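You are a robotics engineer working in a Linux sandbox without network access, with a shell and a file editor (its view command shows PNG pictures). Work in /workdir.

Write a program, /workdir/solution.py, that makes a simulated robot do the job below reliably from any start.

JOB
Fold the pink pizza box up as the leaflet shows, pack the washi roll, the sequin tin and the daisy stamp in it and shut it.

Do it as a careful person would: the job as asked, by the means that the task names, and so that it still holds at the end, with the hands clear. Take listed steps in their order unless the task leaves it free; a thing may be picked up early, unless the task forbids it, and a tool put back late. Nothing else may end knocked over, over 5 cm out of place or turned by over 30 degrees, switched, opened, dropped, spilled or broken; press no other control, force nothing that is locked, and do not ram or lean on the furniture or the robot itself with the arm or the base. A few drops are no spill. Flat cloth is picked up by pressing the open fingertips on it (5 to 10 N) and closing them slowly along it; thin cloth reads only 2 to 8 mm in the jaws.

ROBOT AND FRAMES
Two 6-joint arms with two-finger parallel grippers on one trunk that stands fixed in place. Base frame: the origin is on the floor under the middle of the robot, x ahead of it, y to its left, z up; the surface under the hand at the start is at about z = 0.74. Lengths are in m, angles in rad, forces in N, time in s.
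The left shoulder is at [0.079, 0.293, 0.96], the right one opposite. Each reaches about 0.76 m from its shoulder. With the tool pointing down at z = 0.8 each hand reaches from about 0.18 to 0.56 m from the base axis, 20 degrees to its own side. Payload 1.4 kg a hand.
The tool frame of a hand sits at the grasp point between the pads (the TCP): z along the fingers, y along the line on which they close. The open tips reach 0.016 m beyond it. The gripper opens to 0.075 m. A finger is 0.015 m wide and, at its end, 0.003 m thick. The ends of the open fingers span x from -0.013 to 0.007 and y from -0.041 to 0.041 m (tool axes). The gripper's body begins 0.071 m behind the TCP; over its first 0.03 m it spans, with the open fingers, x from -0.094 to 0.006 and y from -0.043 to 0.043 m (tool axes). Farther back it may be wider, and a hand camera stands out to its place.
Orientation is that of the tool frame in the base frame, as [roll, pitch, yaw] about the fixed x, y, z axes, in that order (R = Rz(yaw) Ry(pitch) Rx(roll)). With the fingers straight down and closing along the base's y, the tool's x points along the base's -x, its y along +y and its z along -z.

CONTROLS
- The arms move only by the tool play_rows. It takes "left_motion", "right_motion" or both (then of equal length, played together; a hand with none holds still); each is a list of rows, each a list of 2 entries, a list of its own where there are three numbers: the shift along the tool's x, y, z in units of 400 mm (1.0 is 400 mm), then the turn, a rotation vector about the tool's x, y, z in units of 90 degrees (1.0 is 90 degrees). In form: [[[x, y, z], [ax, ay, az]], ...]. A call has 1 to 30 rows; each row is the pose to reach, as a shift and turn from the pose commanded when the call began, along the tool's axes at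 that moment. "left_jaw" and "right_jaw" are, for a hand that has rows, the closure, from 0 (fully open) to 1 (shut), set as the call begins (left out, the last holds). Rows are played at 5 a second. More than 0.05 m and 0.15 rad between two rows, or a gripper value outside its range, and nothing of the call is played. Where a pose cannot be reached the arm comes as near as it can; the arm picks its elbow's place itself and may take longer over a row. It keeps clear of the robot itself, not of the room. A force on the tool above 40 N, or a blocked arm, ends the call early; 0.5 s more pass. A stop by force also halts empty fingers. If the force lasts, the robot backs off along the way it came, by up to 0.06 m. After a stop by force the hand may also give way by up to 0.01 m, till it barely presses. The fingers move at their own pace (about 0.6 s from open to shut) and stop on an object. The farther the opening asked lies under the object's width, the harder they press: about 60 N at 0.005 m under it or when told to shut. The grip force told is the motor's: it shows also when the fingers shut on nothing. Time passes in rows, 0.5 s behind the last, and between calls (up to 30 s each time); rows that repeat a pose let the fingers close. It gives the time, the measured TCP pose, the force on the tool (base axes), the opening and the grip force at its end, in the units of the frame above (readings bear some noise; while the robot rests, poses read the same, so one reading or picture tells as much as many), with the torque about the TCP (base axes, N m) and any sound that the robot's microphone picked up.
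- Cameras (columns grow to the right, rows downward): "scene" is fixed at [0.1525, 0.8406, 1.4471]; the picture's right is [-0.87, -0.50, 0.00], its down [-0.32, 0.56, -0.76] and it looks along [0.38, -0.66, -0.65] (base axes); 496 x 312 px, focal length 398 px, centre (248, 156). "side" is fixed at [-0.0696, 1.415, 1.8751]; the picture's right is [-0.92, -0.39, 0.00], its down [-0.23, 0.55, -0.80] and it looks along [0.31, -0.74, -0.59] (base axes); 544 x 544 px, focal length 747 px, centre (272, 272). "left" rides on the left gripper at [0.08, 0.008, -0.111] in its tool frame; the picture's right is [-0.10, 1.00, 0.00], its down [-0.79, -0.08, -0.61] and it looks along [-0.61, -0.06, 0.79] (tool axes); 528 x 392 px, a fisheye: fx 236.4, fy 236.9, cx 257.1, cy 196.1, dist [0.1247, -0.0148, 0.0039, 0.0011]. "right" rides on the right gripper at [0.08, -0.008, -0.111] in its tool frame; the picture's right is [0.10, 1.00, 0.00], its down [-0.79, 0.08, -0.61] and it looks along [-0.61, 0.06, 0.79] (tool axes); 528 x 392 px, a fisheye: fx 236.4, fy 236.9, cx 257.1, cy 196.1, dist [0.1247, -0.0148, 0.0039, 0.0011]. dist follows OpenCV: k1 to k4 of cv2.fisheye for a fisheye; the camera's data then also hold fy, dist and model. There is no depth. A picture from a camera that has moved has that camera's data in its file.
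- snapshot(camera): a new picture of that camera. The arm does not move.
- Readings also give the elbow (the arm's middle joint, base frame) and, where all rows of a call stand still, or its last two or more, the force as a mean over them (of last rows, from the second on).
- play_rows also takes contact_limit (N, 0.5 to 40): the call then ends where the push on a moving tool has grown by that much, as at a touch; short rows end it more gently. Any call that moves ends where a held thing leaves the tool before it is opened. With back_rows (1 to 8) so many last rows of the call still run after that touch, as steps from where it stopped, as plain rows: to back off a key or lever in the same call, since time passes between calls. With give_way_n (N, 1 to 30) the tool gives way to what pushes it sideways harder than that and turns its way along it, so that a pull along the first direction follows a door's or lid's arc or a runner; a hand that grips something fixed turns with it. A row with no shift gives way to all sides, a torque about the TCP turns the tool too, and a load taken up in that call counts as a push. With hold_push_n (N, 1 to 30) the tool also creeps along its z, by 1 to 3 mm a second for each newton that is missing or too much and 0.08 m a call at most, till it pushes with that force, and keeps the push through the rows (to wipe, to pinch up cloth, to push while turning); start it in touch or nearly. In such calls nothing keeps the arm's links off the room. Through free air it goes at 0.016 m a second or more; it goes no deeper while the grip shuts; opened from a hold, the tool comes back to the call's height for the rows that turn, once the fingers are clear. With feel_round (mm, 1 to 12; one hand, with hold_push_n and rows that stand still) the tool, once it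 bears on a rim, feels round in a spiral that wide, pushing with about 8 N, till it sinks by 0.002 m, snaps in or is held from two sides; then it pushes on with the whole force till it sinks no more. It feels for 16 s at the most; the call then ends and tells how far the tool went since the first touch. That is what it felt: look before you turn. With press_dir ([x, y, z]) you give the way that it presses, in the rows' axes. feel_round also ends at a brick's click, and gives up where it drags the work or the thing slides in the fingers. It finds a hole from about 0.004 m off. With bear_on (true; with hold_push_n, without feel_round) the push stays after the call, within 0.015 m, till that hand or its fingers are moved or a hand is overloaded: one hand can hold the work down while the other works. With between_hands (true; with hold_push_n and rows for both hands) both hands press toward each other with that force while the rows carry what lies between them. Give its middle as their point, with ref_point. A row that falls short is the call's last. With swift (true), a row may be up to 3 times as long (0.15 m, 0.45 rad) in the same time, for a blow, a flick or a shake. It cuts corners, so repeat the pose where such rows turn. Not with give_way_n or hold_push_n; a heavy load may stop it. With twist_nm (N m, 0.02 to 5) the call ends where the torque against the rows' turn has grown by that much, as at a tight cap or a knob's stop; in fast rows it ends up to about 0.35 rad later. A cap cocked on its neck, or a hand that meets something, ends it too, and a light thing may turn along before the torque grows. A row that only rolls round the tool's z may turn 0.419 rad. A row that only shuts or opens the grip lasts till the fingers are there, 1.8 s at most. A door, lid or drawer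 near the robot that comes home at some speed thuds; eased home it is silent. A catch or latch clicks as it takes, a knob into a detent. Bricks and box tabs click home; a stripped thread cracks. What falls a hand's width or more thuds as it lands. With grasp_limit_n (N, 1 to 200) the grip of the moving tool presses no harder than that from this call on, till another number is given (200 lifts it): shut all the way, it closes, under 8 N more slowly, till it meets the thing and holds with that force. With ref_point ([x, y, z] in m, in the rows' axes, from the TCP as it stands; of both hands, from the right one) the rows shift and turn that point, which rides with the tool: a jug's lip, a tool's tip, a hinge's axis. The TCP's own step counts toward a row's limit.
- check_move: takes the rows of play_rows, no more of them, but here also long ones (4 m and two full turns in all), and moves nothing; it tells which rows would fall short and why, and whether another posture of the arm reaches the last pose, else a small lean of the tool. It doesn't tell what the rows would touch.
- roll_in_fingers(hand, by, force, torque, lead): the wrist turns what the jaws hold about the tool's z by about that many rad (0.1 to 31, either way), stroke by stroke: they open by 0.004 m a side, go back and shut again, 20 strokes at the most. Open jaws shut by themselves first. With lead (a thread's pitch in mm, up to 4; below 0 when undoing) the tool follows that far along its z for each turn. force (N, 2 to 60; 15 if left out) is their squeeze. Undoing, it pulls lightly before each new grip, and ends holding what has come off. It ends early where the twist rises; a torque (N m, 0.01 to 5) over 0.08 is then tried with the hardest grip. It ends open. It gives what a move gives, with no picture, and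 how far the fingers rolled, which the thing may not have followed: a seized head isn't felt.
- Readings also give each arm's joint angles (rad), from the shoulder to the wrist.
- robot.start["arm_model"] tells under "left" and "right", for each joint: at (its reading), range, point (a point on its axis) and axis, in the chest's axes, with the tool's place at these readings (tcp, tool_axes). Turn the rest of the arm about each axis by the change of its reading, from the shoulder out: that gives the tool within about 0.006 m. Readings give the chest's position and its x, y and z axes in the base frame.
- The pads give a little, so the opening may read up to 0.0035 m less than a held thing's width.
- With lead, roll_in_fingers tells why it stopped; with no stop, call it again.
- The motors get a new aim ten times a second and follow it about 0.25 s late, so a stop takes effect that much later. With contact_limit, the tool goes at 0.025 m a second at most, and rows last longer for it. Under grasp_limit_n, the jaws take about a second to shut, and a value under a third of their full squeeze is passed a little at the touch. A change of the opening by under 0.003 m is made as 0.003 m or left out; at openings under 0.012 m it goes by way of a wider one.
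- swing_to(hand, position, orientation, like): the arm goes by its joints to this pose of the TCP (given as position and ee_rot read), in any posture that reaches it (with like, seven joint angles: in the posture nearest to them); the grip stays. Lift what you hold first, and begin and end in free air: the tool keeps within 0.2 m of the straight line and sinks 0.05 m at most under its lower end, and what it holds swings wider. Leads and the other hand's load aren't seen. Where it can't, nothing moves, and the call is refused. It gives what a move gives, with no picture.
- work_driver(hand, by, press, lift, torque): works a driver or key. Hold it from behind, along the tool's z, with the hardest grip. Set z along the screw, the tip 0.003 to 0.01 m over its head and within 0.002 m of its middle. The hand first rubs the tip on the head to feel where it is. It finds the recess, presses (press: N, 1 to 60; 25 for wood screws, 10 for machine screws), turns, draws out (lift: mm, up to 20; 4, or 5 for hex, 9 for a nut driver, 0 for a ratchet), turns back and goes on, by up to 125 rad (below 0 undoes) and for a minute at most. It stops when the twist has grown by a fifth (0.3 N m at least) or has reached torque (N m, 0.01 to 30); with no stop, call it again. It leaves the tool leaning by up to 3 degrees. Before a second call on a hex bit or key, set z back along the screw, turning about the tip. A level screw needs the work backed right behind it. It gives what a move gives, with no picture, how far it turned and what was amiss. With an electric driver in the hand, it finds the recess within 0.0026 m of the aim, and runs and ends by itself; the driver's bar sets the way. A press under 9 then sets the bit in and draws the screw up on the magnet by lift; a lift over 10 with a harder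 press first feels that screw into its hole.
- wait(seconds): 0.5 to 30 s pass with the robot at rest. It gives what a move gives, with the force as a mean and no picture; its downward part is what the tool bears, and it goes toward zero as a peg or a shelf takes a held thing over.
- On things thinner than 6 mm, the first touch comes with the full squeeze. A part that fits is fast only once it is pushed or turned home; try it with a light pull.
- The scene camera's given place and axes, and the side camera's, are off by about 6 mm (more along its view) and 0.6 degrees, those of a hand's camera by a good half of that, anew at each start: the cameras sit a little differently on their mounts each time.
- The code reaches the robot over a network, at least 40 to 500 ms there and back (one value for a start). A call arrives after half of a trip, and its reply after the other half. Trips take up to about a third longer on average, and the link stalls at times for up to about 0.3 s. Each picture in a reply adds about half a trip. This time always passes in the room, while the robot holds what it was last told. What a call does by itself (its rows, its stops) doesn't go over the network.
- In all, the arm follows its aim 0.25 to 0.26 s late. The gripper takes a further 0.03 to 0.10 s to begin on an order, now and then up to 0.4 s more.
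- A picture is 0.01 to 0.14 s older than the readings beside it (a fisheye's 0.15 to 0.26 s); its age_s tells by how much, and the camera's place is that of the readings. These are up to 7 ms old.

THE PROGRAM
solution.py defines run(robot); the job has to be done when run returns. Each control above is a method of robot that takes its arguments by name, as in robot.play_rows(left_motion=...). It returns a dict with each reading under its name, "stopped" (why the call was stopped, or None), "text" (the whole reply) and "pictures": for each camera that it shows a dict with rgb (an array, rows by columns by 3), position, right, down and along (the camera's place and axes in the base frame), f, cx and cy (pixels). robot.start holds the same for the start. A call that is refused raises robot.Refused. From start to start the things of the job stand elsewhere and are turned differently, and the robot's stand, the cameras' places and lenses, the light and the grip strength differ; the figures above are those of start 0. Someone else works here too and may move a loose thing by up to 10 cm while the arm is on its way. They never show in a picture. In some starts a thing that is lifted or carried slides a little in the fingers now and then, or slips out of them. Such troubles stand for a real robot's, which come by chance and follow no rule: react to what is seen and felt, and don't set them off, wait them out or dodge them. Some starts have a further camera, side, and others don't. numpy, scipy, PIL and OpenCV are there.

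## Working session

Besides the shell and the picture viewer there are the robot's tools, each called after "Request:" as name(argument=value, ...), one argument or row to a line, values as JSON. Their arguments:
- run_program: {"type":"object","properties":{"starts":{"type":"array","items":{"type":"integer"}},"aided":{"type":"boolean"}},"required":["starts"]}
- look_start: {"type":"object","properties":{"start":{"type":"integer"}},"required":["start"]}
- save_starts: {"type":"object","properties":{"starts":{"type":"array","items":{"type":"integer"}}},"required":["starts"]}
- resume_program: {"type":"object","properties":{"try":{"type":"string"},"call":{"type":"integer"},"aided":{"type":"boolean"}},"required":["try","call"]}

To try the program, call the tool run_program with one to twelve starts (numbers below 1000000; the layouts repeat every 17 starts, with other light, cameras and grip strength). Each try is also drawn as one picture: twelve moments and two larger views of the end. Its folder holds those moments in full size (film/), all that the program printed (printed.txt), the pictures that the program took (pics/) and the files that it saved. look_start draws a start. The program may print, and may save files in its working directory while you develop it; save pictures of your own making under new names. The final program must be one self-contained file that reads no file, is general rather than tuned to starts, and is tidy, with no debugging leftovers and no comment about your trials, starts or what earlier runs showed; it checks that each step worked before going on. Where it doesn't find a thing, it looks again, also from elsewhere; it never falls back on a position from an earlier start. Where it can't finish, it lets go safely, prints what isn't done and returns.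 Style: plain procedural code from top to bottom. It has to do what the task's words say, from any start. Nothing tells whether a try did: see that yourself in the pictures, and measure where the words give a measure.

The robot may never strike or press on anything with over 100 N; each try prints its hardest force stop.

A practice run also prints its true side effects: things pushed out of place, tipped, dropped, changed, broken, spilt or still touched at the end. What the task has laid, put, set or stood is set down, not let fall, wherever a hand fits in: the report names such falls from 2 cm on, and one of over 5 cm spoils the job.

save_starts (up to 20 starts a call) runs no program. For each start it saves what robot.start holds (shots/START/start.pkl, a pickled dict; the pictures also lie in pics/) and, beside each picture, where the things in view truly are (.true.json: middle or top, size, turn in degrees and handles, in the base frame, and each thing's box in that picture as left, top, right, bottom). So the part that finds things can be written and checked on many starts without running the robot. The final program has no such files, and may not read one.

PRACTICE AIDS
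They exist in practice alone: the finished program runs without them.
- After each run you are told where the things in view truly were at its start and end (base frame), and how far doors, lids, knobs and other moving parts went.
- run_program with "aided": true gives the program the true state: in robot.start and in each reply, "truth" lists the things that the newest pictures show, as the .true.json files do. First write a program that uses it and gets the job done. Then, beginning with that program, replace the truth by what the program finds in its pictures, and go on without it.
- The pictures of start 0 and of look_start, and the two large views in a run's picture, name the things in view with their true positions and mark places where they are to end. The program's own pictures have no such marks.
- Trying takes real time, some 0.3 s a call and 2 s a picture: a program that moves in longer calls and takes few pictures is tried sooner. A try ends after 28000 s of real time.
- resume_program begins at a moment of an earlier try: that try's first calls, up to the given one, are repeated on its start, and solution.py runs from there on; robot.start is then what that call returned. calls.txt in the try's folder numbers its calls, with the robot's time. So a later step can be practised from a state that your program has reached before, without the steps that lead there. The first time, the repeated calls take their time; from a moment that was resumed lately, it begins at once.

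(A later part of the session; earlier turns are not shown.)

```bash
cd /workdir; ls; ls src dev runs; wc -l src/* dev/*; cat src/10_arm.py src/20_state.py src/30_move.py
```

```text
dev
geo0.py
kin.py
pics
runs
shots
solution.py
src
start0
v
dev:
__pycache__
arm.py
blank.npy
cal1.pkl
cal1.py
cal2.py
cal3.py
cam.py
core.py
fr1.py
fr2.py
grip1.py
harness.py
lib.py
model.py
mont.py
outline.py
t1.py
tips0.py
top1.py

runs:
002_start0
003_start0
004_start16
004_start8
005_start16
006_start4
007_start8
008_start8
009_start8

src:
10_arm.py
20_state.py
30_move.py
40_box.py
50_see.py
60_hand.py
     154 src/10_arm.py
     107 src/20_state.py
      66 src/30_move.py
      79 src/40_box.py
     185 src/50_see.py
      18 src/60_hand.py
       0 dev/__pycache__
      54 dev/arm.py
      81 dev/blank.npy
   60050 dev/cal1.pkl
      19 dev/cal1.py
       9 dev/cal2.py
      37 dev/cal3.py
      25 dev/cam.py
      50 dev/core.py
      21 dev/fr1.py
      20 dev/fr2.py
      12 dev/grip1.py
      44 dev/harness.py
      18 dev/lib.py
      56 dev/model.py
      16 dev/mont.py
      35 dev/outline.py
      18 dev/t1.py
      19 dev/tips0.py
      14 dev/top1.py
   61207 total
from types import SimpleNamespace

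import cv2
import numpy as np
from scipy.ndimage import gaussian_filter, map_coordinates
from scipy.spatial.transform import Rotation

MM = 0.001
DEG = np.pi / 180
TABLE = 0.74
HANDS = {"left": 1, "right": -1}
X, Y, Z = np.eye(3)


class Trouble(Exception):
    """A step could not be done."""


# ---------------------------------------------------------------- poses

def turn(axis, angle):
    """Rotation by an angle about a unit axis."""
    x, y, z = axis
    k = np.array([[0, -z, y], [z, 0, -x], [-y, x, 0]])
    return np.eye(3) + np.sin(angle) * k + (1 - np.cos(angle)) * k @ k


def spin(vector):
    """Rotation by a rotation vector."""
    angle = np.linalg.norm(vector)
    return turn(np.asarray(vector) / angle, angle) if angle > 1e-12 else np.eye(3)


def unspin(rot):
    return Rotation.from_matrix(rot).as_rotvec()


def unit(v):
    return np.asarray(v, float) / np.linalg.norm(v)


def pose(at=(0, 0, 0), rot=np.eye(3)):
    m = np.eye(4)
    m[:3, :3], m[:3, 3] = rot, at
    return m


def inverse(m):
    return pose(-m[:3, :3].T @ m[:3, 3], m[:3, :3].T)


def apply(m, points):
    return np.asarray(points) @ m[:3, :3].T + m[:3, 3]


def nudge(six):
    return pose(six[:3], spin(six[3:]))


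def shifted(m, by):
    return pose(m[:3, 3] + by, m[:3, :3])


def between(a, b, step=0.02, swing=0.1):
    """Poses on the straight way from a (left out) to b."""
    shift, twist = b[:3, 3] - a[:3, 3], unspin(a[:3, :3].T @ b[:3, :3])
    n = int(max(np.linalg.norm(shift) / step, np.linalg.norm(twist) / swing)) + 1
    return [pose(a[:3, 3] + shift * k / n, a[:3, :3] @ spin(twist * k / n)) for k in range(1, n + 1)]


def through(poses, step=0.02, swing=0.1):
    return [m for a, b in zip(poses, poses[1:]) for m in between(a, b, step, swing)]


# ---------------------------------------------------------------- the arms
# A hand's pose is that of the middle between its fingertips, with the tool's axes.

DOWN = np.diag([-1.0, 1, -1])
UPPER_ARM, FOREARM, WRIST_LINK = 0.264, np.array([0.245, 0, 0.06]), 0.074
WRIST_TO_TIP = np.array([0.044, 0, 0.1823])
TIP_TO_TCP = pose((0, 0, -0.016))
JOINT_RANGE = np.array([[-2.58, 3.01], [-1.53, 2.05], [0.25, 3.05], [-1.53, 1.53], [0.04, 3.1], [-2.05, 2.05]])
LINK_MASSES = [(1, 1.47, (0, 0, 0.13)), (2, 0.98, (0.12, 0, 0.055)), (3, 0.47, (0.03, 0, -0.06)),
               (4, 0.4, (0, 0, -0.01)), (5, 0.55, (0.005, 0, 0.07))]
STIFFNESS = np.array([80.0, 80, 80, 10, 10, 10])
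BACKLASH = np.array([0.003, 0.0012, 0.0004, 0.0008, 0.001, 0.002])


def arm_base(hand):
    return np.array([0.06, 0.3 * HANDS[hand], 0.96])


def links(hand, q):
    """Place and rotation of each joint's link, and the joints' axes."""
    side = HANDS[hand]
    r0 = turn(Z, -side * q[0])
    r1 = r0 @ turn(Y, q[1])
    r2 = r1 @ turn(Y, q[2] - np.pi / 2)
    r3 = r2 @ turn(Y, q[3] - np.pi / 2)
    r4 = r3 @ turn(X, side * (q[4] - np.pi / 2))
    r5 = r4 @ turn(Z, side * q[5]) @ DOWN
    p0 = arm_base(hand)
    p1 = p0 + r0[:, 0] * 0.02
    p2 = p1 + r1[:, 2] * UPPER_ARM
    p3 = p2 + r2 @ FOREARM
    p4 = p3 - r3[:, 2] * WRIST_LINK
    axes = np.array([-side * Z, r0[:, 1], r0[:, 1], r0[:, 1], side * r3[:, 0], side * r4[:, 2]])
    return np.array([p0, p1, p2, p3, p4, p4]), (r0, r1, r2, r3, r4, r5), axes


def forward(hand, q):
    places, rots, _ = links(hand, q)
    return pose(places[5] + rots[5] @ WRIST_TO_TIP, rots[5])


def jacobian(hand, q):
    """Speed of the fingertips for each joint."""
    places, rots, axes = links(hand, q)
    return np.cross(axes, places[5] + rots[5] @ WRIST_TO_TIP - places).T


def weight_torques(hand, q):
    places, rots, axes = links(hand, q)
    torques = np.zeros(6)
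    for link, mass, middle in LINK_MASSES:
        arm = places[link] + rots[link] @ middle - places[:link + 1]
        torques[:link + 1] += 9.81 * mass * (arm[:, 0] * axes[:link + 1, 1] - arm[:, 1] * axes[:link + 1, 0])
    return torques


def joints_for(hand, tip):
    """Joint angles for a pose; beyond reach, the elbow comes out under its range."""
    side = HANDS[hand]
    wrist = tip[:3, 3] - tip[:3, :3] @ WRIST_TO_TIP - arm_base(hand)
    heading = np.arctan2(wrist[1], wrist[0])
    m = turn(Z, -heading) @ tip[:3, :3] @ DOWN
    pitch, lean, roll = np.arctan2(m[0, 2], m[2, 2]), np.arcsin(np.clip(-m[1, 2], -1, 1)), np.arctan2(m[1, 0], m[1, 1])
    out = np.hypot(wrist[0], wrist[1]) - 0.02 + WRIST_LINK * np.sin(pitch)
    up = wrist[2] + WRIST_LINK * np.cos(pitch)
    fore = np.linalg.norm(FOREARM)
    cosine = (out ** 2 + up ** 2 - UPPER_ARM ** 2 - fore ** 2) / (2 * UPPER_ARM * fore)
    bend = np.arccos(np.clip(cosine, -1, 1)) - max(cosine - 1, 0)
    shoulder = np.arctan2(out, up) - np.arctan2(fore * np.sin(bend), UPPER_ARM + fore * np.cos(bend))
    elbow = bend + np.arctan2(FOREARM[2], FOREARM[0])
    return np.array([-side * heading, shoulder, elbow, pitch - shoulder - elbow + np.pi,
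                     np.pi / 2 + side * lean, side * roll])


def joint_room(hand, tip):
    """How far (rad) the tightest joint is from its end; a nearly straight elbow counts as tight."""
    q = joints_for(hand, tip)
    room = np.minimum(q - JOINT_RANGE[:, 0], JOINT_RANGE[:, 1] - q)
    room[2] = min(room[2], 0.5 * (q[2] - JOINT_RANGE[2, 0]))
    return room.min()
# ---------------------------------------------------------------- what is known
# One Kalman filter holds each arm's errors, the fixed cameras' errors, the box's place and its creases.

HINGES = ["left side", "right side", "left front ear", "right front ear", "left back ear", "right back ear",
          "front wall", "wall top", "inner wall", "back wall", "lid", "left wing", "right wing", "flap"]
ARM_ERRORS = {
    "zero": ([0, 0, 0, 0, 0, 0], [0.015, 0.015, 0.015, 0.025, 0.025, 0.025]),
    "sag": ([0, 0.0007, 0.0013, 0.006, 0.018, 0.005], [1e-5, 0.0006, 0.001, 0.005, 0.012, 0.005]),
    "base": ([0] * 6, [0.004] * 3 + [0.008] * 3),
    "mount": ([0] * 6, [0.003] * 3 + [0.006] * 3),
    "drift": ([0] * 6, [0.0012] * 3 + [0.003] * 3)}
UNKNOWNS = {(hand, name): prior for hand in HANDS for name, prior in ARM_ERRORS.items()}
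UNKNOWNS.update({camera: ([0] * 6, [0.007] * 3 + [0.011] * 3) for camera in ("scene", "side")})
UNKNOWNS["box"] = ([0] * 3, [0.02, 0.02, 0.1])
UNKNOWNS.update({hinge: ([0], [0.1 * DEG]) for hinge in HINGES})
ENDS = np.cumsum([len(mean) for mean, _ in UNKNOWNS.values()])
SLOT = {key: np.arange(end - len(mean), end) for (key, (mean, _)), end in zip(UNKNOWNS.items(), ENDS)}
HINGE_SLOTS = np.concatenate([SLOT[hinge] for hinge in HINGES])


def read_tcp(reply, hand):
    return pose(reply[hand + "_position"], Rotation.from_euler("xyz", reply[hand + "_ee_rot"]).as_matrix())


def given_camera(picture):
    return pose(picture["position"], np.array([picture["right"], picture["down"], picture["along"]]).T)


def new_rig(robot):
    start = robot.start
    rig = SimpleNamespace(robot=robot, reply=start, ordered={}, heading={}, mount={}, aim={}, jaw={})
    rig.x = np.concatenate([mean for mean, _ in UNKNOWNS.values()]).astype(float)
    rig.cov = np.diag(np.concatenate([spread for _, spread in UNKNOWNS.values()]) ** 2)
    rig.fixed_cameras = [name for name in ("scene", "side") if name in start["pictures"]]
    for hand in HANDS:
        rig.ordered[hand] = read_tcp(start, hand)
        rig.heading[hand] = np.zeros(6)
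        rig.jaw[hand] = 0.0
        rig.mount[hand] = TIP_TO_TCP @ inverse(rig.ordered[hand]) @ given_camera(start["pictures"][hand])
        rig.aim[hand] = tip_pose(rig, hand)
    return rig


def read_joints(rig, hand):
    return joints_for(hand, read_tcp(rig.reply, hand) @ inverse(TIP_TO_TCP))


def base_error(x, hand):
    about = pose(arm_base(hand))
    return about @ nudge(x[SLOT[hand, "base"]]) @ inverse(about)


def joint_error(x, hand, q, heading):
    return x[SLOT[hand, "zero"]] + x[SLOT[hand, "sag"]] * weight_torques(hand, q) - BACKLASH * heading


def true_tip(x, hand, q, heading):
    tip = base_error(x, hand) @ forward(hand, q + joint_error(x, hand, q, heading))
    drift = x[SLOT[hand, "drift"]]
    return pose(tip[:3, 3] + drift[:3], spin(drift[3:]) @ tip[:3, :3])


def tip_pose(rig, hand):
    """Where the fingertips truly are."""
    return true_tip(rig.x, hand, read_joints(rig, hand), rig.heading[hand])


def motor_angles(rig, hand, tip):
    """What the joints read when the fingertips truly have this pose."""
    drift = rig.x[SLOT[hand, "drift"]]
    tip = pose(tip[:3, 3] - drift[:3], spin(-drift[3:]) @ tip[:3, :3])
    q = joints_for(hand, inverse(base_error(rig.x, hand)) @ tip)
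    return q - joint_error(rig.x, hand, q, 0)


def box_pose(x):
    """The box's frame: on the table under the middle of its floor, y toward the lid."""
    px, py, yaw = x[SLOT["box"]]
    return pose((px, py, TABLE), turn(Z, yaw))


def crease(rig, hinge):
    """A crease's angle in degrees."""
    return float(rig.x[SLOT[hinge][0]]) / DEG


def forget(rig, key, spread, value=None):
    """Make something uncertain again, around a new value if one is given."""
    slot = SLOT[key]
    rig.cov[slot, :] = 0
    rig.cov[:, slot] = 0
    rig.cov[slot, slot] = np.square(spread)
    if value is not None:
        rig.x[slot] = value


def loosen(rig, key, spread):
    rig.cov[SLOT[key], SLOT[key]] += np.square(spread)


def fade_drift(rig, hand, keep):
    """What a picture showed of an arm's leftover error holds less the farther the arm moves."""
    slot = SLOT[hand, "drift"]
    rig.x[slot] *= keep
    rig.cov[slot, :] *= keep
    rig.cov[:, slot] *= keep
    loosen(rig, (hand, "drift"), np.array(ARM_ERRORS["drift"][1]) * np.sqrt(1 - keep ** 2))
# ---------------------------------------------------------------- moving

def dead_band(hand, q):
    """How far each joint trails its order through friction."""
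    return np.array([0.007, 0.014, 0.014, 0.014, 0.013, 0.013]) + [0, 0.001, 0, 0, 0, 0] * np.abs(weight_torques(hand, q))


def play(rig, orders, jaws=None, **options):
    """Send TCP poses to the robot as rows, both hands in step."""
    count = max(len(path) for path in orders.values())
    paths = {hand: [rig.ordered[hand]] + path + path[-1:] * (count - len(path)) for hand, path in orders.items()}
    steps = []
    for i in range(count):
        parts = max(len(between(path[i], path[i + 1], 0.048, 0.145)) for path in paths.values())
        for k in range(1, parts + 1):
            steps.append({hand: blend(path[i], path[i + 1], k / parts) for hand, path in paths.items()})
    for first in range(0, len(steps), 30):
        batch = steps[first:first + 30]
        call = dict(options)
        for hand in paths:
            back = inverse(rig.ordered[hand])
            rows = [back @ step[hand] for step in batch]
            call[hand + "_motion"] = [[(m[:3, 3] / 0.4).tolist(), (unspin(m[:3, :3]) / (np.pi / 2)).tolist()] for m in rows]
            if jaws and hand in jaws:
                call[hand + "_jaw"] = rig.jaw[hand] = float(jaws[hand])
        rig.reply = rig.robot.play_rows(**call)
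        short = [key for key in rig.reply if "out of reach" in key]
        for hand in paths:
            rig.ordered[hand] = read_tcp(rig.reply, hand) if rig.reply["stopped"] or short else batch[-1][hand]
        if rig.reply["stopped"] or short:
            raise Trouble(f"a move ended early: {rig.reply['stopped'] or rig.reply[short[0]]}")


def blend(a, b, share):
    twist = unspin(a[:3, :3].T @ b[:3, :3])
    return pose(a[:3, 3] + share * (b[:3, 3] - a[:3, 3]), a[:3, :3] @ spin(share * twist))


def follow(rig, paths, jaws=None, push=None, rest=1, **options):
    """Move the fingertips through poses, one a row, leading each joint by its friction.

    push gives a hand a force (base axes) to bear on what it touches, one for all rows or one a row."""
    orders = {}
    for hand, path in paths.items():
        before = start = read_joints(rig, hand)
        forces = np.broadcast_to((push or {}).get(hand, np.zeros(3)), (len(path), 3))
        orders[hand] = []
        for tip, force in zip(path, forces):
            if joint_room(hand, tip) < 0:
                raise Trouble(f"the {hand} arm can't reach {np.round(tip[:3, 3], 3)}")
            q = motor_angles(rig, hand, tip)
            heading = rig.heading[hand] = np.clip(rig.heading[hand] + (q - before) / 0.002, -1, 1)
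            lead = heading * (dead_band(hand, q) + BACKLASH) + jacobian(hand, q).T @ force / STIFFNESS
            ordered = np.clip(q + lead, JOINT_RANGE[:, 0] + 0.01, JOINT_RANGE[:, 1] - 0.01)
            orders[hand].append(forward(hand, ordered) @ TIP_TO_TCP)
            before = q
        orders[hand] += orders[hand][-1:] * rest
        rig.aim[hand] = path[-1]
        fade_drift(rig, hand, np.exp(-np.linalg.norm(before - start)))
    play(rig, orders, jaws, **options)


def go(rig, hand, *poses, jaw=None, step=0.02, swing=0.1, **options):
    """Move one hand along straight lines through the poses."""
    path = through([rig.aim[hand], *poses], step, swing)
    follow(rig, {hand: path}, None if jaw is None else {hand: jaw}, **options)wc: dev/__pycache__: Is a directory
```

```bash
cd /workdir; cat src/40_box.py src/50_see.py src/60_hand.py
```

```text
# ---------------------------------------------------------------- the box
# Panels of the flat blank in mm: parent, a point of the crease, the crease's axis, the outline.

BOARD = 0.0028


def both_sides(name, parent, pivot, axis, outline):
    mirrored = [(-x, y) for x, y in outline[::-1]]
    parents = [side + " " + parent if parent == "side" else parent for side in ("right", "left")]
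    return {"right " + name: (parents[0], pivot, axis, outline),
            "left " + name: (parents[1], (-pivot[0], pivot[1]), (axis[0], -axis[1]), mirrored)}


def symmetric(half):
    return half + [(-x, y) for x, y in half[::-1]]


PANELS = {
    "floor": (None, (0, 0), (1, 0), symmetric([(76.5, -69.2), (76.5, 69.2)])),
    **both_sides("side", "floor", (76.5, 0), (0, -1), [(76.5, -65.8), (124.8, -65.8), (124.8, 65.8), (76.5, 65.8)]),
    **both_sides("front ear", "side", (0, -65.8), (-1, 0),
                 [(79.5, -65.8), (79.5, -124.5), (113, -124.5), (123, -105.5), (123, -65.8)]),
    **both_sides("back ear", "side", (0, 65.8), (1, 0),
                 [(79.5, 65.8), (123, 65.8), (123, 101), (113, 120.5), (79.5, 120.5)]),
    "front wall": ("floor", (0, -69.2), (-1, 0), symmetric([(77.7, -117.1), (77.7, -69.2)])),
    "wall top": ("front wall", (0, -117.1), (-1, 0), symmetric([(74.4, -123.8), (74.4, -117.1)])),
    "inner wall": ("wall top", (0, -123.8), (-1, 0), symmetric([(72, -169.3), (74.4, -123.8)])),
    "back wall": ("floor", (0, 69.2), (1, 0), symmetric([(76.5, 69.2), (76.5, 117)])),
    "lid": ("back wall", (0, 117), (1, 0), symmetric([(72.3, 117), (72.3, 245.8)])),
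    **both_sides("wing", "lid", (71.7, 0), (0, -1),
                 [(72.3, 123), (84, 129.5), (94, 139.5), (104, 152.5), (112.5, 168), (112.5, 222.5), (72.3, 238)]),
    "flap": ("lid", (0, 245.8), (1, 0), symmetric([(68.5, 245.8), (56.5, 284.5)]))}
OUTLINES = {name: np.array([(x, y, 0) for x, y in panel[3]]) * MM for name, panel in PANELS.items()}


def panel_poses(angles):
    """For crease angles (rad, by name): where each panel's flat outline stands in the box's frame."""
    poses = {"floor": pose((0, 0, BOARD / 2))}
    for name, (parent, pivot, axis, _) in PANELS.items():
        if parent:
            at, rot = np.array([*pivot, 0]) * MM, turn((*axis, 0), angles[name])
            poses[name] = poses[parent] @ pose(at - rot @ at, rot)
    return poses


def placed_panels(x):
    frame = box_pose(x)
    return {name: frame @ m for name, m in panel_poses(dict(zip(HINGES, x[HINGE_SLOTS]))).items()}


def edge_samples():
    """Points along the panels' outlines: panel, place, direction along the edge."""
    samples = []
    for number, outline in enumerate(OUTLINES.values()):
        for a, b in zip(outline, np.roll(outline, -1, 0)):
            length = np.linalg.norm(b - a)
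            count = int((length - 0.004) / 0.004)
            for s in np.linspace(0.002, length - 0.002, count + 2)[1:-1] if length > 0.009 else ():
                samples.append((number, a + (b - a) * s / length, (b - a) / length))
    return [np.array(column) for column in zip(*samples)]


EDGE_PANEL, EDGE_POINT, EDGE_ALONG = edge_samples()


def first_hit(panels, origin, directions):
    """For rays from one point: distance to the nearest panel (inf for none) and that panel's number."""
    nearest, which = np.full(len(directions), np.inf), np.full(len(directions), -1)
    for number, (name, outline) in enumerate(OUTLINES.items()):
        back = inverse(panels[name])
        start, ways = apply(back, origin), directions @ back[:3, :3].T
        sides = np.roll(outline, -1, 0) - outline
        outward = np.c_[sides[:, 1], -sides[:, 0]] / np.linalg.norm(sides, axis=1)[:, None]
        for face in (-BOARD / 2, 0, BOARD / 2):
            far = (face - start[2]) / (ways[:, 2] + 1e-12)
            spots = start[:2] + far[:, None] * ways[:, :2]
            inside = (spots @ outward.T - (outline[:, :2] * outward).sum(1) < 0).all(1) & (far > 0) & (far < nearest)
            nearest[inside], which[inside] = far[inside], number
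    return nearest, which
# ---------------------------------------------------------------- seeing

OPEN_TIPS = np.array([[0.006, -0.0386, 0], [0.006, 0.0386, 0]])


def project(picture, points):
    """Pixels of points given in the camera's frame."""
    x, y, z = np.moveaxis(points, -1, 0)
    if picture.get("model") == "fisheye":
        off = np.hypot(x, y) + 1e-12
        scale = fisheye_radius(picture, np.arctan2(off, z)) / off
    else:
        scale = 1 / np.maximum(z, 1e-6)
    return np.stack([picture["cx"] + picture["f"] * x * scale,
                     picture["cy"] + picture.get("fy", picture["f"]) * y * scale], -1)


def fisheye_radius(picture, angle):
    return angle * np.polyval([*picture["dist"][::-1], 1], angle ** 2)


def rays(picture, pixels):
    """Directions, in the camera's frame, through pixels."""
    x = (pixels[..., 0] - picture["cx"]) / picture["f"]
    y = (pixels[..., 1] - picture["cy"]) / picture.get("fy", picture["f"])
    off = np.hypot(x, y) + 1e-12
    if picture.get("model") == "fisheye":
        angles = np.linspace(0, 1.6, 800)
        angle = np.interp(off, fisheye_radius(picture, angles), angles)
    else:
        angle = np.arctan(off)
    return np.stack([x / off * np.sin(angle), y / off * np.sin(angle), np.cos(angle)], -1)


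def take(rig, camera):
    """A picture, with what is needed to tell where it was taken from."""
    shot = SimpleNamespace(camera=camera, picture=rig.robot.snapshot(camera=camera)["pictures"][camera])
    if camera in HANDS:
        shot.q, shot.heading, shot.mount = read_joints(rig, camera), rig.heading[camera].copy(), rig.mount[camera]
    shot.rgb = shot.picture["rgb"].astype(np.float32) + 2
    shot.pink = np.log(shot.rgb[..., 2] / shot.rgb[..., 1])
    shot.red = np.log(shot.rgb[..., 0] / shot.rgb[..., 1])
    shot.bright = np.log(shot.rgb.mean(-1))
    return shot


def camera_pose(x, shot):
    if shot.camera in HANDS:
        return true_tip(x, shot.camera, shot.q, shot.heading) @ shot.mount @ nudge(x[SLOT[shot.camera, "mount"]])
    return given_camera(shot.picture) @ nudge(x[SLOT[shot.camera]])


def camera_slots(shot):
    if shot.camera in HANDS:
        return np.concatenate([SLOT[shot.camera, name] for name in ARM_ERRORS])
    return SLOT[shot.camera]


def sample(image, pixels):
    return map_coordinates(image, [pixels[..., 1], pixels[..., 0]], order=1, cval=np.nan)


def slopes(function, x, slots):
    """A function's value and its derivatives by some of the unknowns."""
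    value = function(x)
    matrix = np.zeros((len(value), len(x)))
    for slot in slots:
        moved = x.copy()
        moved[slot] += 1e-6
        matrix[:, slot] = (function(moved) - value) / 1e-6
    return value, matrix


def kalman(x, cov, matrix, misses, weights):
    """Update with misses = measured - predicted, each weighed by one over its variance."""
    information = (matrix * weights[:, None]).T @ matrix
    cov = np.linalg.solve(np.eye(len(x)) + cov @ information, cov)
    cov = (cov + cov.T) / 2
    return x + cov @ matrix.T @ (weights * misses), cov


def find_fingertip(shot, near):
    """The pixel of the dark point of a finger, or None."""
    u, v = np.round(near).astype(int) - (18, 16)
    window = cv2.resize(np.exp(shot.bright[v:v + 40, u:u + 36]), None, fx=4, fy=4, interpolation=cv2.INTER_CUBIC)
    dark, light = np.percentile(window[-40:], 10), np.median(window[:60])
    if light < 1.8 * dark:
        return None
    _, labels, stats, _ = cv2.connectedComponentsWithStats((window < (dark + light) / 2).astype(np.uint8))
    rows, columns = np.nonzero(labels == 1 + stats[1:, cv2.CC_STAT_AREA].argmax())
    top = rows < rows.min() + 8
    if rows.min() == 0 or np.ptp(columns[top]) > 32:
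        return None
    return np.array([u + (columns[top].mean() + 0.5) / 4 - 0.5, v + rows.min() / 4 - 0.5])


def fit_fingertips(rig, shot):
    """Learn from the open fingers how the hand's camera sits. True if both tips were seen."""
    slot = SLOT[shot.camera, "mount"]

    def pixels(x):
        return project(shot.picture, apply(inverse(shot.mount @ nudge(x[slot])), OPEN_TIPS)).ravel()

    expected, matrix = slopes(pixels, rig.x, slot)
    found = [find_fingertip(shot, near) for near in expected.reshape(2, 2)]
    if any(tip is None for tip in found):
        return False
    rig.x, rig.cov = kalman(rig.x, rig.cov, matrix, np.ravel(found) - expected, np.full(4, 0.5 ** -2))
    return True


def edge_places(x, points, which):
    stack = np.array(list(placed_panels(x).values()))[which]
    return np.einsum("nij,nj->ni", stack[:, :3, :3], points) + stack[:, :3, 3]


def silhouette(x, shot):
    """The edge samples on the box's outline in a picture: panel, point, pixel, outward normal, free width."""
    camera, panels = camera_pose(x, shot), placed_panels(x)
    back = inverse(camera)
    rots = np.array(list(panels.values()))[EDGE_PANEL, :3, :3]
    places = edge_places(x, EDGE_POINT, EDGE_PANEL)
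    along = np.einsum("nij,nj->ni", rots, EDGE_ALONG)
    across = np.cross(along, places - camera[:3, 3])
    across /= np.linalg.norm(across, axis=1)[:, None]
    across *= np.sign((across * np.cross(along, rots[:, :, 2])).sum(1))[:, None]
    points = EDGE_POINT + np.outer(np.sign((across * rots[:, :, 2]).sum(1)), Z) * BOARD / 2
    places = edge_places(x, points, EDGE_PANEL)
    pixels = project(shot.picture, apply(back, places))
    ahead = project(shot.picture, apply(back, places + along * 1e-4)) - pixels
    normals = np.c_[ahead[:, 1], -ahead[:, 0]] / (np.linalg.norm(ahead, axis=1)[:, None] + 1e-12)
    normals *= np.sign((normals * (project(shot.picture, apply(back, places + across * 1e-4)) - pixels)).sum(1))[:, None]
    height, width = shot.pink.shape
    keep = (pixels > 3).all(1) & (pixels < (width - 4, height - 4)).all(1) & (apply(back, places)[:, 2] > 0.02)
    for offset in (0.7, 2.5, 5):
        ways = rays(shot.picture, pixels + offset * normals) @ camera[:3, :3].T
        keep &= first_hit(panels, camera[:3, 3], ways)[1] < 0
    return EDGE_PANEL[keep], points[keep], pixels[keep], normals[keep]


def find_edges(shot, pixels, normals, reach):
    """How far along each normal the pink ends (nan where it doesn't)."""
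    steps = np.arange(-reach.max() - 3, reach.max() + 3.1, 0.5)
    line = pixels[:, None] + steps[:, None] * normals[:, None]
    sideways = np.c_[normals[:, 1], -normals[:, 0]][:, None]
    pink, red, bright = (sum(sample(image, line + k * sideways) for k in (-1.5, 0, 1.5)) / 3
                         for image in (shot.pink, shot.red, shot.bright))
    fall = (pink[:, :-4] - pink[:, 4:])[:, 4:-4]
    steps = steps[6:-6]
    plausible = ((bright[:, 12:] > bright[:, :-12] - 0.7) & (bright[:, :-12] > bright[:, 12:] - 1.3)
                 & (red[:, :-12] > red[:, 12:] - 0.03) & (np.abs(steps) <= reach[:, None]))
    score = np.nan_to_num(np.where(plausible, fall, 0)) * (1 - 0.3 * (steps / reach[:, None]) ** 2)
    rows, best = np.arange(len(pixels)), np.clip(score.argmax(1), 1, len(steps) - 2)
    a, b, c = fall[rows, best - 1], fall[rows, best], fall[rows, best + 1]
    peak = (score[rows, best] > 0.08) & (b >= a) & (b >= c)
    return np.where(peak, steps[best] + 0.25 * (a - c) / (a - 2 * b + c - 1e-9), np.nan)


def fit_box(rig, shot):
    """Update the filter from the box's outline in a picture. Gives the share of the outline that fitted."""
    slots = np.concatenate([camera_slots(shot), SLOT["box"], HINGE_SLOTS])
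    x, cov = rig.x, rig.cov
    for widest in (36, 24, 14, 8, 5, 3, 3):
        which, points, pixels, normals = silhouette(x, shot)
        if len(pixels) < 10:
            return 0.0

        def outward(state):
            seen = apply(inverse(camera_pose(state, shot)), edge_places(state, points, which))
            return (project(shot.picture, seen) * normals).sum(1)

        _, matrix = slopes(outward, x, slots)
        reach = np.clip(3 * np.sqrt(np.einsum("ni,ij,nj->n", matrix, rig.cov, matrix)), 3, widest)
        offsets = find_edges(shot, pixels, normals, reach)
        found = np.isfinite(offsets)
        misses = np.nan_to_num(offsets) + matrix @ (x - rig.x)
        left = np.nan_to_num(offsets)
        for scale in (0.5, 0.3, 0.2):
            weights = found / (1 + (left / np.maximum(scale * reach, 0.7)) ** 2) ** 2 / (0.6 + reach / 8) ** 2
            x, cov = kalman(rig.x, rig.cov, matrix, misses, weights)
            left = misses - matrix @ (x - rig.x)
    share = np.mean(found & (np.abs(left) < 1.2))
    if share > 0.3:
        rig.x, rig.cov = x, cov
    return share
# ---------------------------------------------------------------- placing a hand

def hand_pose(hand, at, pointing, closing):
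    """Fingertips at a place, pointing one way and closing along another; the wrist the easier way round."""
    z = unit(pointing)
    y = unit(closing - (closing @ z) * z)
    choices = [pose(at, np.array([np.cross(s * y, z), s * y, z]).T) for s in (1, -1)]
    return max(choices, key=lambda tip: joint_room(hand, tip))


def easy_pose(hand, at, tilt, roll=0.0):
    """Fingertips at a place, tilted away from the shoulder and rolled from the middle of the wrist's range."""
    out = np.asarray(at) - arm_base(hand)
    return pose(at, turn(Z, np.arctan2(out[1], out[0])) @ turn(Y, -tilt * DEG) @ turn(Z, roll * DEG) @ DOWN)


def parked(hand):
    return easy_pose(hand, (0.27, 0.42 * HANDS[hand], 0.93), 0)
```

```bash
cd /workdir; cat dev/lib.py dev/harness.py dev/mont.py; cat solution.py
```

```text
import glob
for _f in sorted(glob.glob('/workdir/src/*.py')): exec(compile(open(_f).read(),_f,'exec'))
np.set_printoptions(precision=4,suppress=True,linewidth=200)
def save(n,im): cv2.imwrite('/workdir/v/'+n+'.png',im[...,::-1])
class Fake:
    def __init__(s,start): s.start=start;s.pics=start['pictures']
    def snapshot(s,camera): return {'pictures':s.pics}
def overlay(rig,shot,s=1,x=None,full=False):
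    x=rig.x if x is None else x
    im=cv2.resize(shot.picture['rgb'],None,fx=s,fy=s,interpolation=cv2.INTER_CUBIC)
    px=silhouette(x,shot)[2]
    if full: px=project(shot.picture,apply(inverse(camera_pose(x,shot)),edge_places(x,EDGE_POINT,EDGE_PANEL)))
    for u,v in (px+0.5)*s:
        if 1<=u<im.shape[1]-1 and 1<=v<im.shape[0]-1: im[int(v),int(u)]=(0,0,255);im[int(v)-(s>1),int(u)]=(0,0,255)
    return im
def truth_box(T):
    b=[t for t in T if t['name']=='pink pizza box']
    return np.array([*b[0]['centre'][:2],b[0]['yaw']*DEG]) if b else None
import sys,pickle,time,os,traceback
import lib
from lib import *
SHORT={'left side':'Ls','right side':'Rs','left front ear':'Lfe','right front ear':'Rfe','left back ear':'Lbe','right back ear':'Rbe','front wall':'fw','wall top':'top','inner wall':'in','back wall':'bw','lid':'lid','left lid wing':'Lw','right lid wing':'Rw','lid flap':'flap'}
class Spy:
    def __init__(s,robot): s.r=robot;s.start=robot.start;s.Refused=robot.Refused;s.n=0;s.log=[];s.truth=robot.start.get('truth',[]);s.rig=None;s.t=robot.start['time']
    def __getattr__(s,name):
        def f(**kw):
            s.n+=1
            r=getattr(s.r,name)(**kw)
            if 'truth' in r: s.truth=r['truth']
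            s.t=r.get('time',s.t)
            odd=[k+': '+str(r[k]) for k in r if 'sound' in k or 'heard' in k or 'micro' in k]
            if odd: print('   [%d]'%s.n,odd)
            s.log.append(dict(n=s.n,name=name,kw=kw,r={k:v for k,v in r.items() if k!='text'},rig=pack(s.rig) if s.rig else None))
            return r
        return f
def pack(rig):
    import copy
    return {k:copy.deepcopy(v) for k,v in vars(rig).items() if k!='robot'}
def angles(rig):
    return {SHORT[t['name'][15:]]:t['now'] for t in rig.robot.truth if 'now' in t}
def tell(rig,tag='',hands=(),keys=None):
    a=angles(rig);b=[t for t in rig.robot.truth if t['name']=='pink pizza box']
    s=f"[{rig.robot.n} {rig.robot.t:.0f}s] {tag} "+' '.join(f'{k}={a[k]:.0f}' for k in SHORT.values() if k in a and (abs(a[k])>0.9 if keys is None else k in keys))
    if b: s+=f" box {b[0]['centre'][0]*1e3:.0f},{b[0]['centre'][1]*1e3:.0f},{b[0]['yaw']:.0f}"+(f" tilt {b[0]['tilt']}" if b[0]['tilt'] else '')
    B=inverse(box_pose(rig.x))
    for h in hands:
        p=(B@tip_pose(rig,h))[:3,3]*1e3;e=p-(B@rig.aim[h])[:3,3]*1e3
        s+=f" |{h[0]} at {p[0]:.0f},{p[1]:.0f},{p[2]:.1f} err {e[0]:.1f},{e[1]:.1f},{e[2]:.1f} F {np.round(B[:3,:3]@rig.reply[h+'_wrist_force'],0)}"
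    print(s)
def mark(rig,name):
    d=pack(rig);d['n']=rig.robot.n
    pickle.dump(d,open(f'mark_{name}.pkl','wb'));print(f'MARK {name} call {rig.robot.n}')
def begin(robot,resume=None):
    spy=Spy(robot)
    if resume:
        d=pickle.load(open('/workdir/runs/%s/mark_%s.pkl'%resume,'rb'));spy.n=d.pop('n')
        rig=SimpleNamespace(robot=spy,**d)
        if 'left_position' in robot.start: rig.reply=robot.start
    else: rig=new_rig(spy)
    spy.rig=rig
    return rig
def finish(rig): pickle.dump(rig.robot.log,open('log.pkl','wb'))
import sys,glob,cv2,numpy as np
run=sys.argv[1];sel=sys.argv[2];sc=float(sys.argv[3]) if len(sys.argv)>3 else 1;cols=int(sys.argv[4]) if len(sys.argv)>4 else 3
d=glob.glob(f'/workdir/runs/{run}*')[0]
fs=[f for f in sorted(glob.glob(d+'/pics/*.png')) if not f.split('/')[-1].startswith('000')]
if sel=='film': fs=sorted(glob.glob(d+'/film/*.png'))
else: fs=eval('fs[%s]'%sel) if ':' in sel else [fs[int(i)] for i in sel.split(',')]
ims=[]
for f in fs:
    im=cv2.imread(f)
    if 'left' in f or 'right' in f: im=im[:300]
    im=cv2.resize(im,None,fx=sc,fy=sc,interpolation=cv2.INTER_CUBIC if sc>=1 else cv2.INTER_AREA)
    cv2.putText(im,f.split('/')[-1][:-4],(4,14),0,0.5,(0,255,0),1);ims.append(im)
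H=max(i.shape[0] for i in ims);W=max(i.shape[1] for i in ims)
ims=[np.pad(i,((0,H-i.shape[0]),(0,W-i.shape[1]),(0,0))) for i in ims]
while len(ims)%cols: ims.append(ims[0]*0)
cv2.imwrite('/workdir/v/a.png',np.vstack([np.hstack(ims[i:i+cols]) for i in range(0,len(ims),cols)]))
import sys; sys.path.insert(0,'/workdir/dev')
from harness import *
def run(robot):
    rig=begin(robot,('007_start8','held'))
    try: work(rig)
    finally: finish(rig)
def work(rig):
    B=box_pose(rig.x);bx=B[:3,0]
    P=lambda x,y,z:apply(B,np.array([x,y,z])*MM)
    for jaw,lean,F in ((1,10,4),(0.6,20,4),(0.6,20,2),(0.6,35,4)):
        def L(x,y,z):
            m=hand_pose('left',P(x,y,z),bx*np.sin(lean*DEG)-Z*np.cos(lean*DEG),bx)
            off=0.0375*(1-jaw) if jaw<1 else -0.002
            return shifted(m,off*m[:3,1]*np.sign(m[:3,1]@bx))
        go(rig,'left',L(-136,0,15),jaw=jaw,rest=3)
        go(rig,'left',L(-133,0,1),step=0.005,push={'left':-Z*1})
        go(rig,'left',L(-124.8,0,1),step=0.003,push={'left':-Z*1+bx*F},rest=2)
        print(jaw,lean,F)
        out=[];o=L(0,0,0)[:3,3]
        for z in range(1,12):
            follow(rig,{'left':[L(-124.8,0,z)]},push={'left':F*bx},rest=0)
            p=B[:3,:3].T@(tip_pose(rig,'left')[:3,3]-o)*1e3;f=B[:3,:3].T@rig.reply['left_wrist_force']
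            out.append(f"({p[0]:.1f},{p[2]:.1f} a={angles(rig)['Ls']} F{f[0]:.0f},{f[2]:.0f})")
            if p[0]>-118: break
        print(' '.join(out))
        go(rig,'left',shifted(rig.aim['left'],-bx*0.02),step=0.005);tell(rig,'off',keys=['Ls'])
        if angles(rig)['Ls']>4: go(rig,'left',L(-136,0,30),L(-110,0,30),L(-110,0,3),L(-110,0,20),step=0.01);tell(rig,'flat')
```

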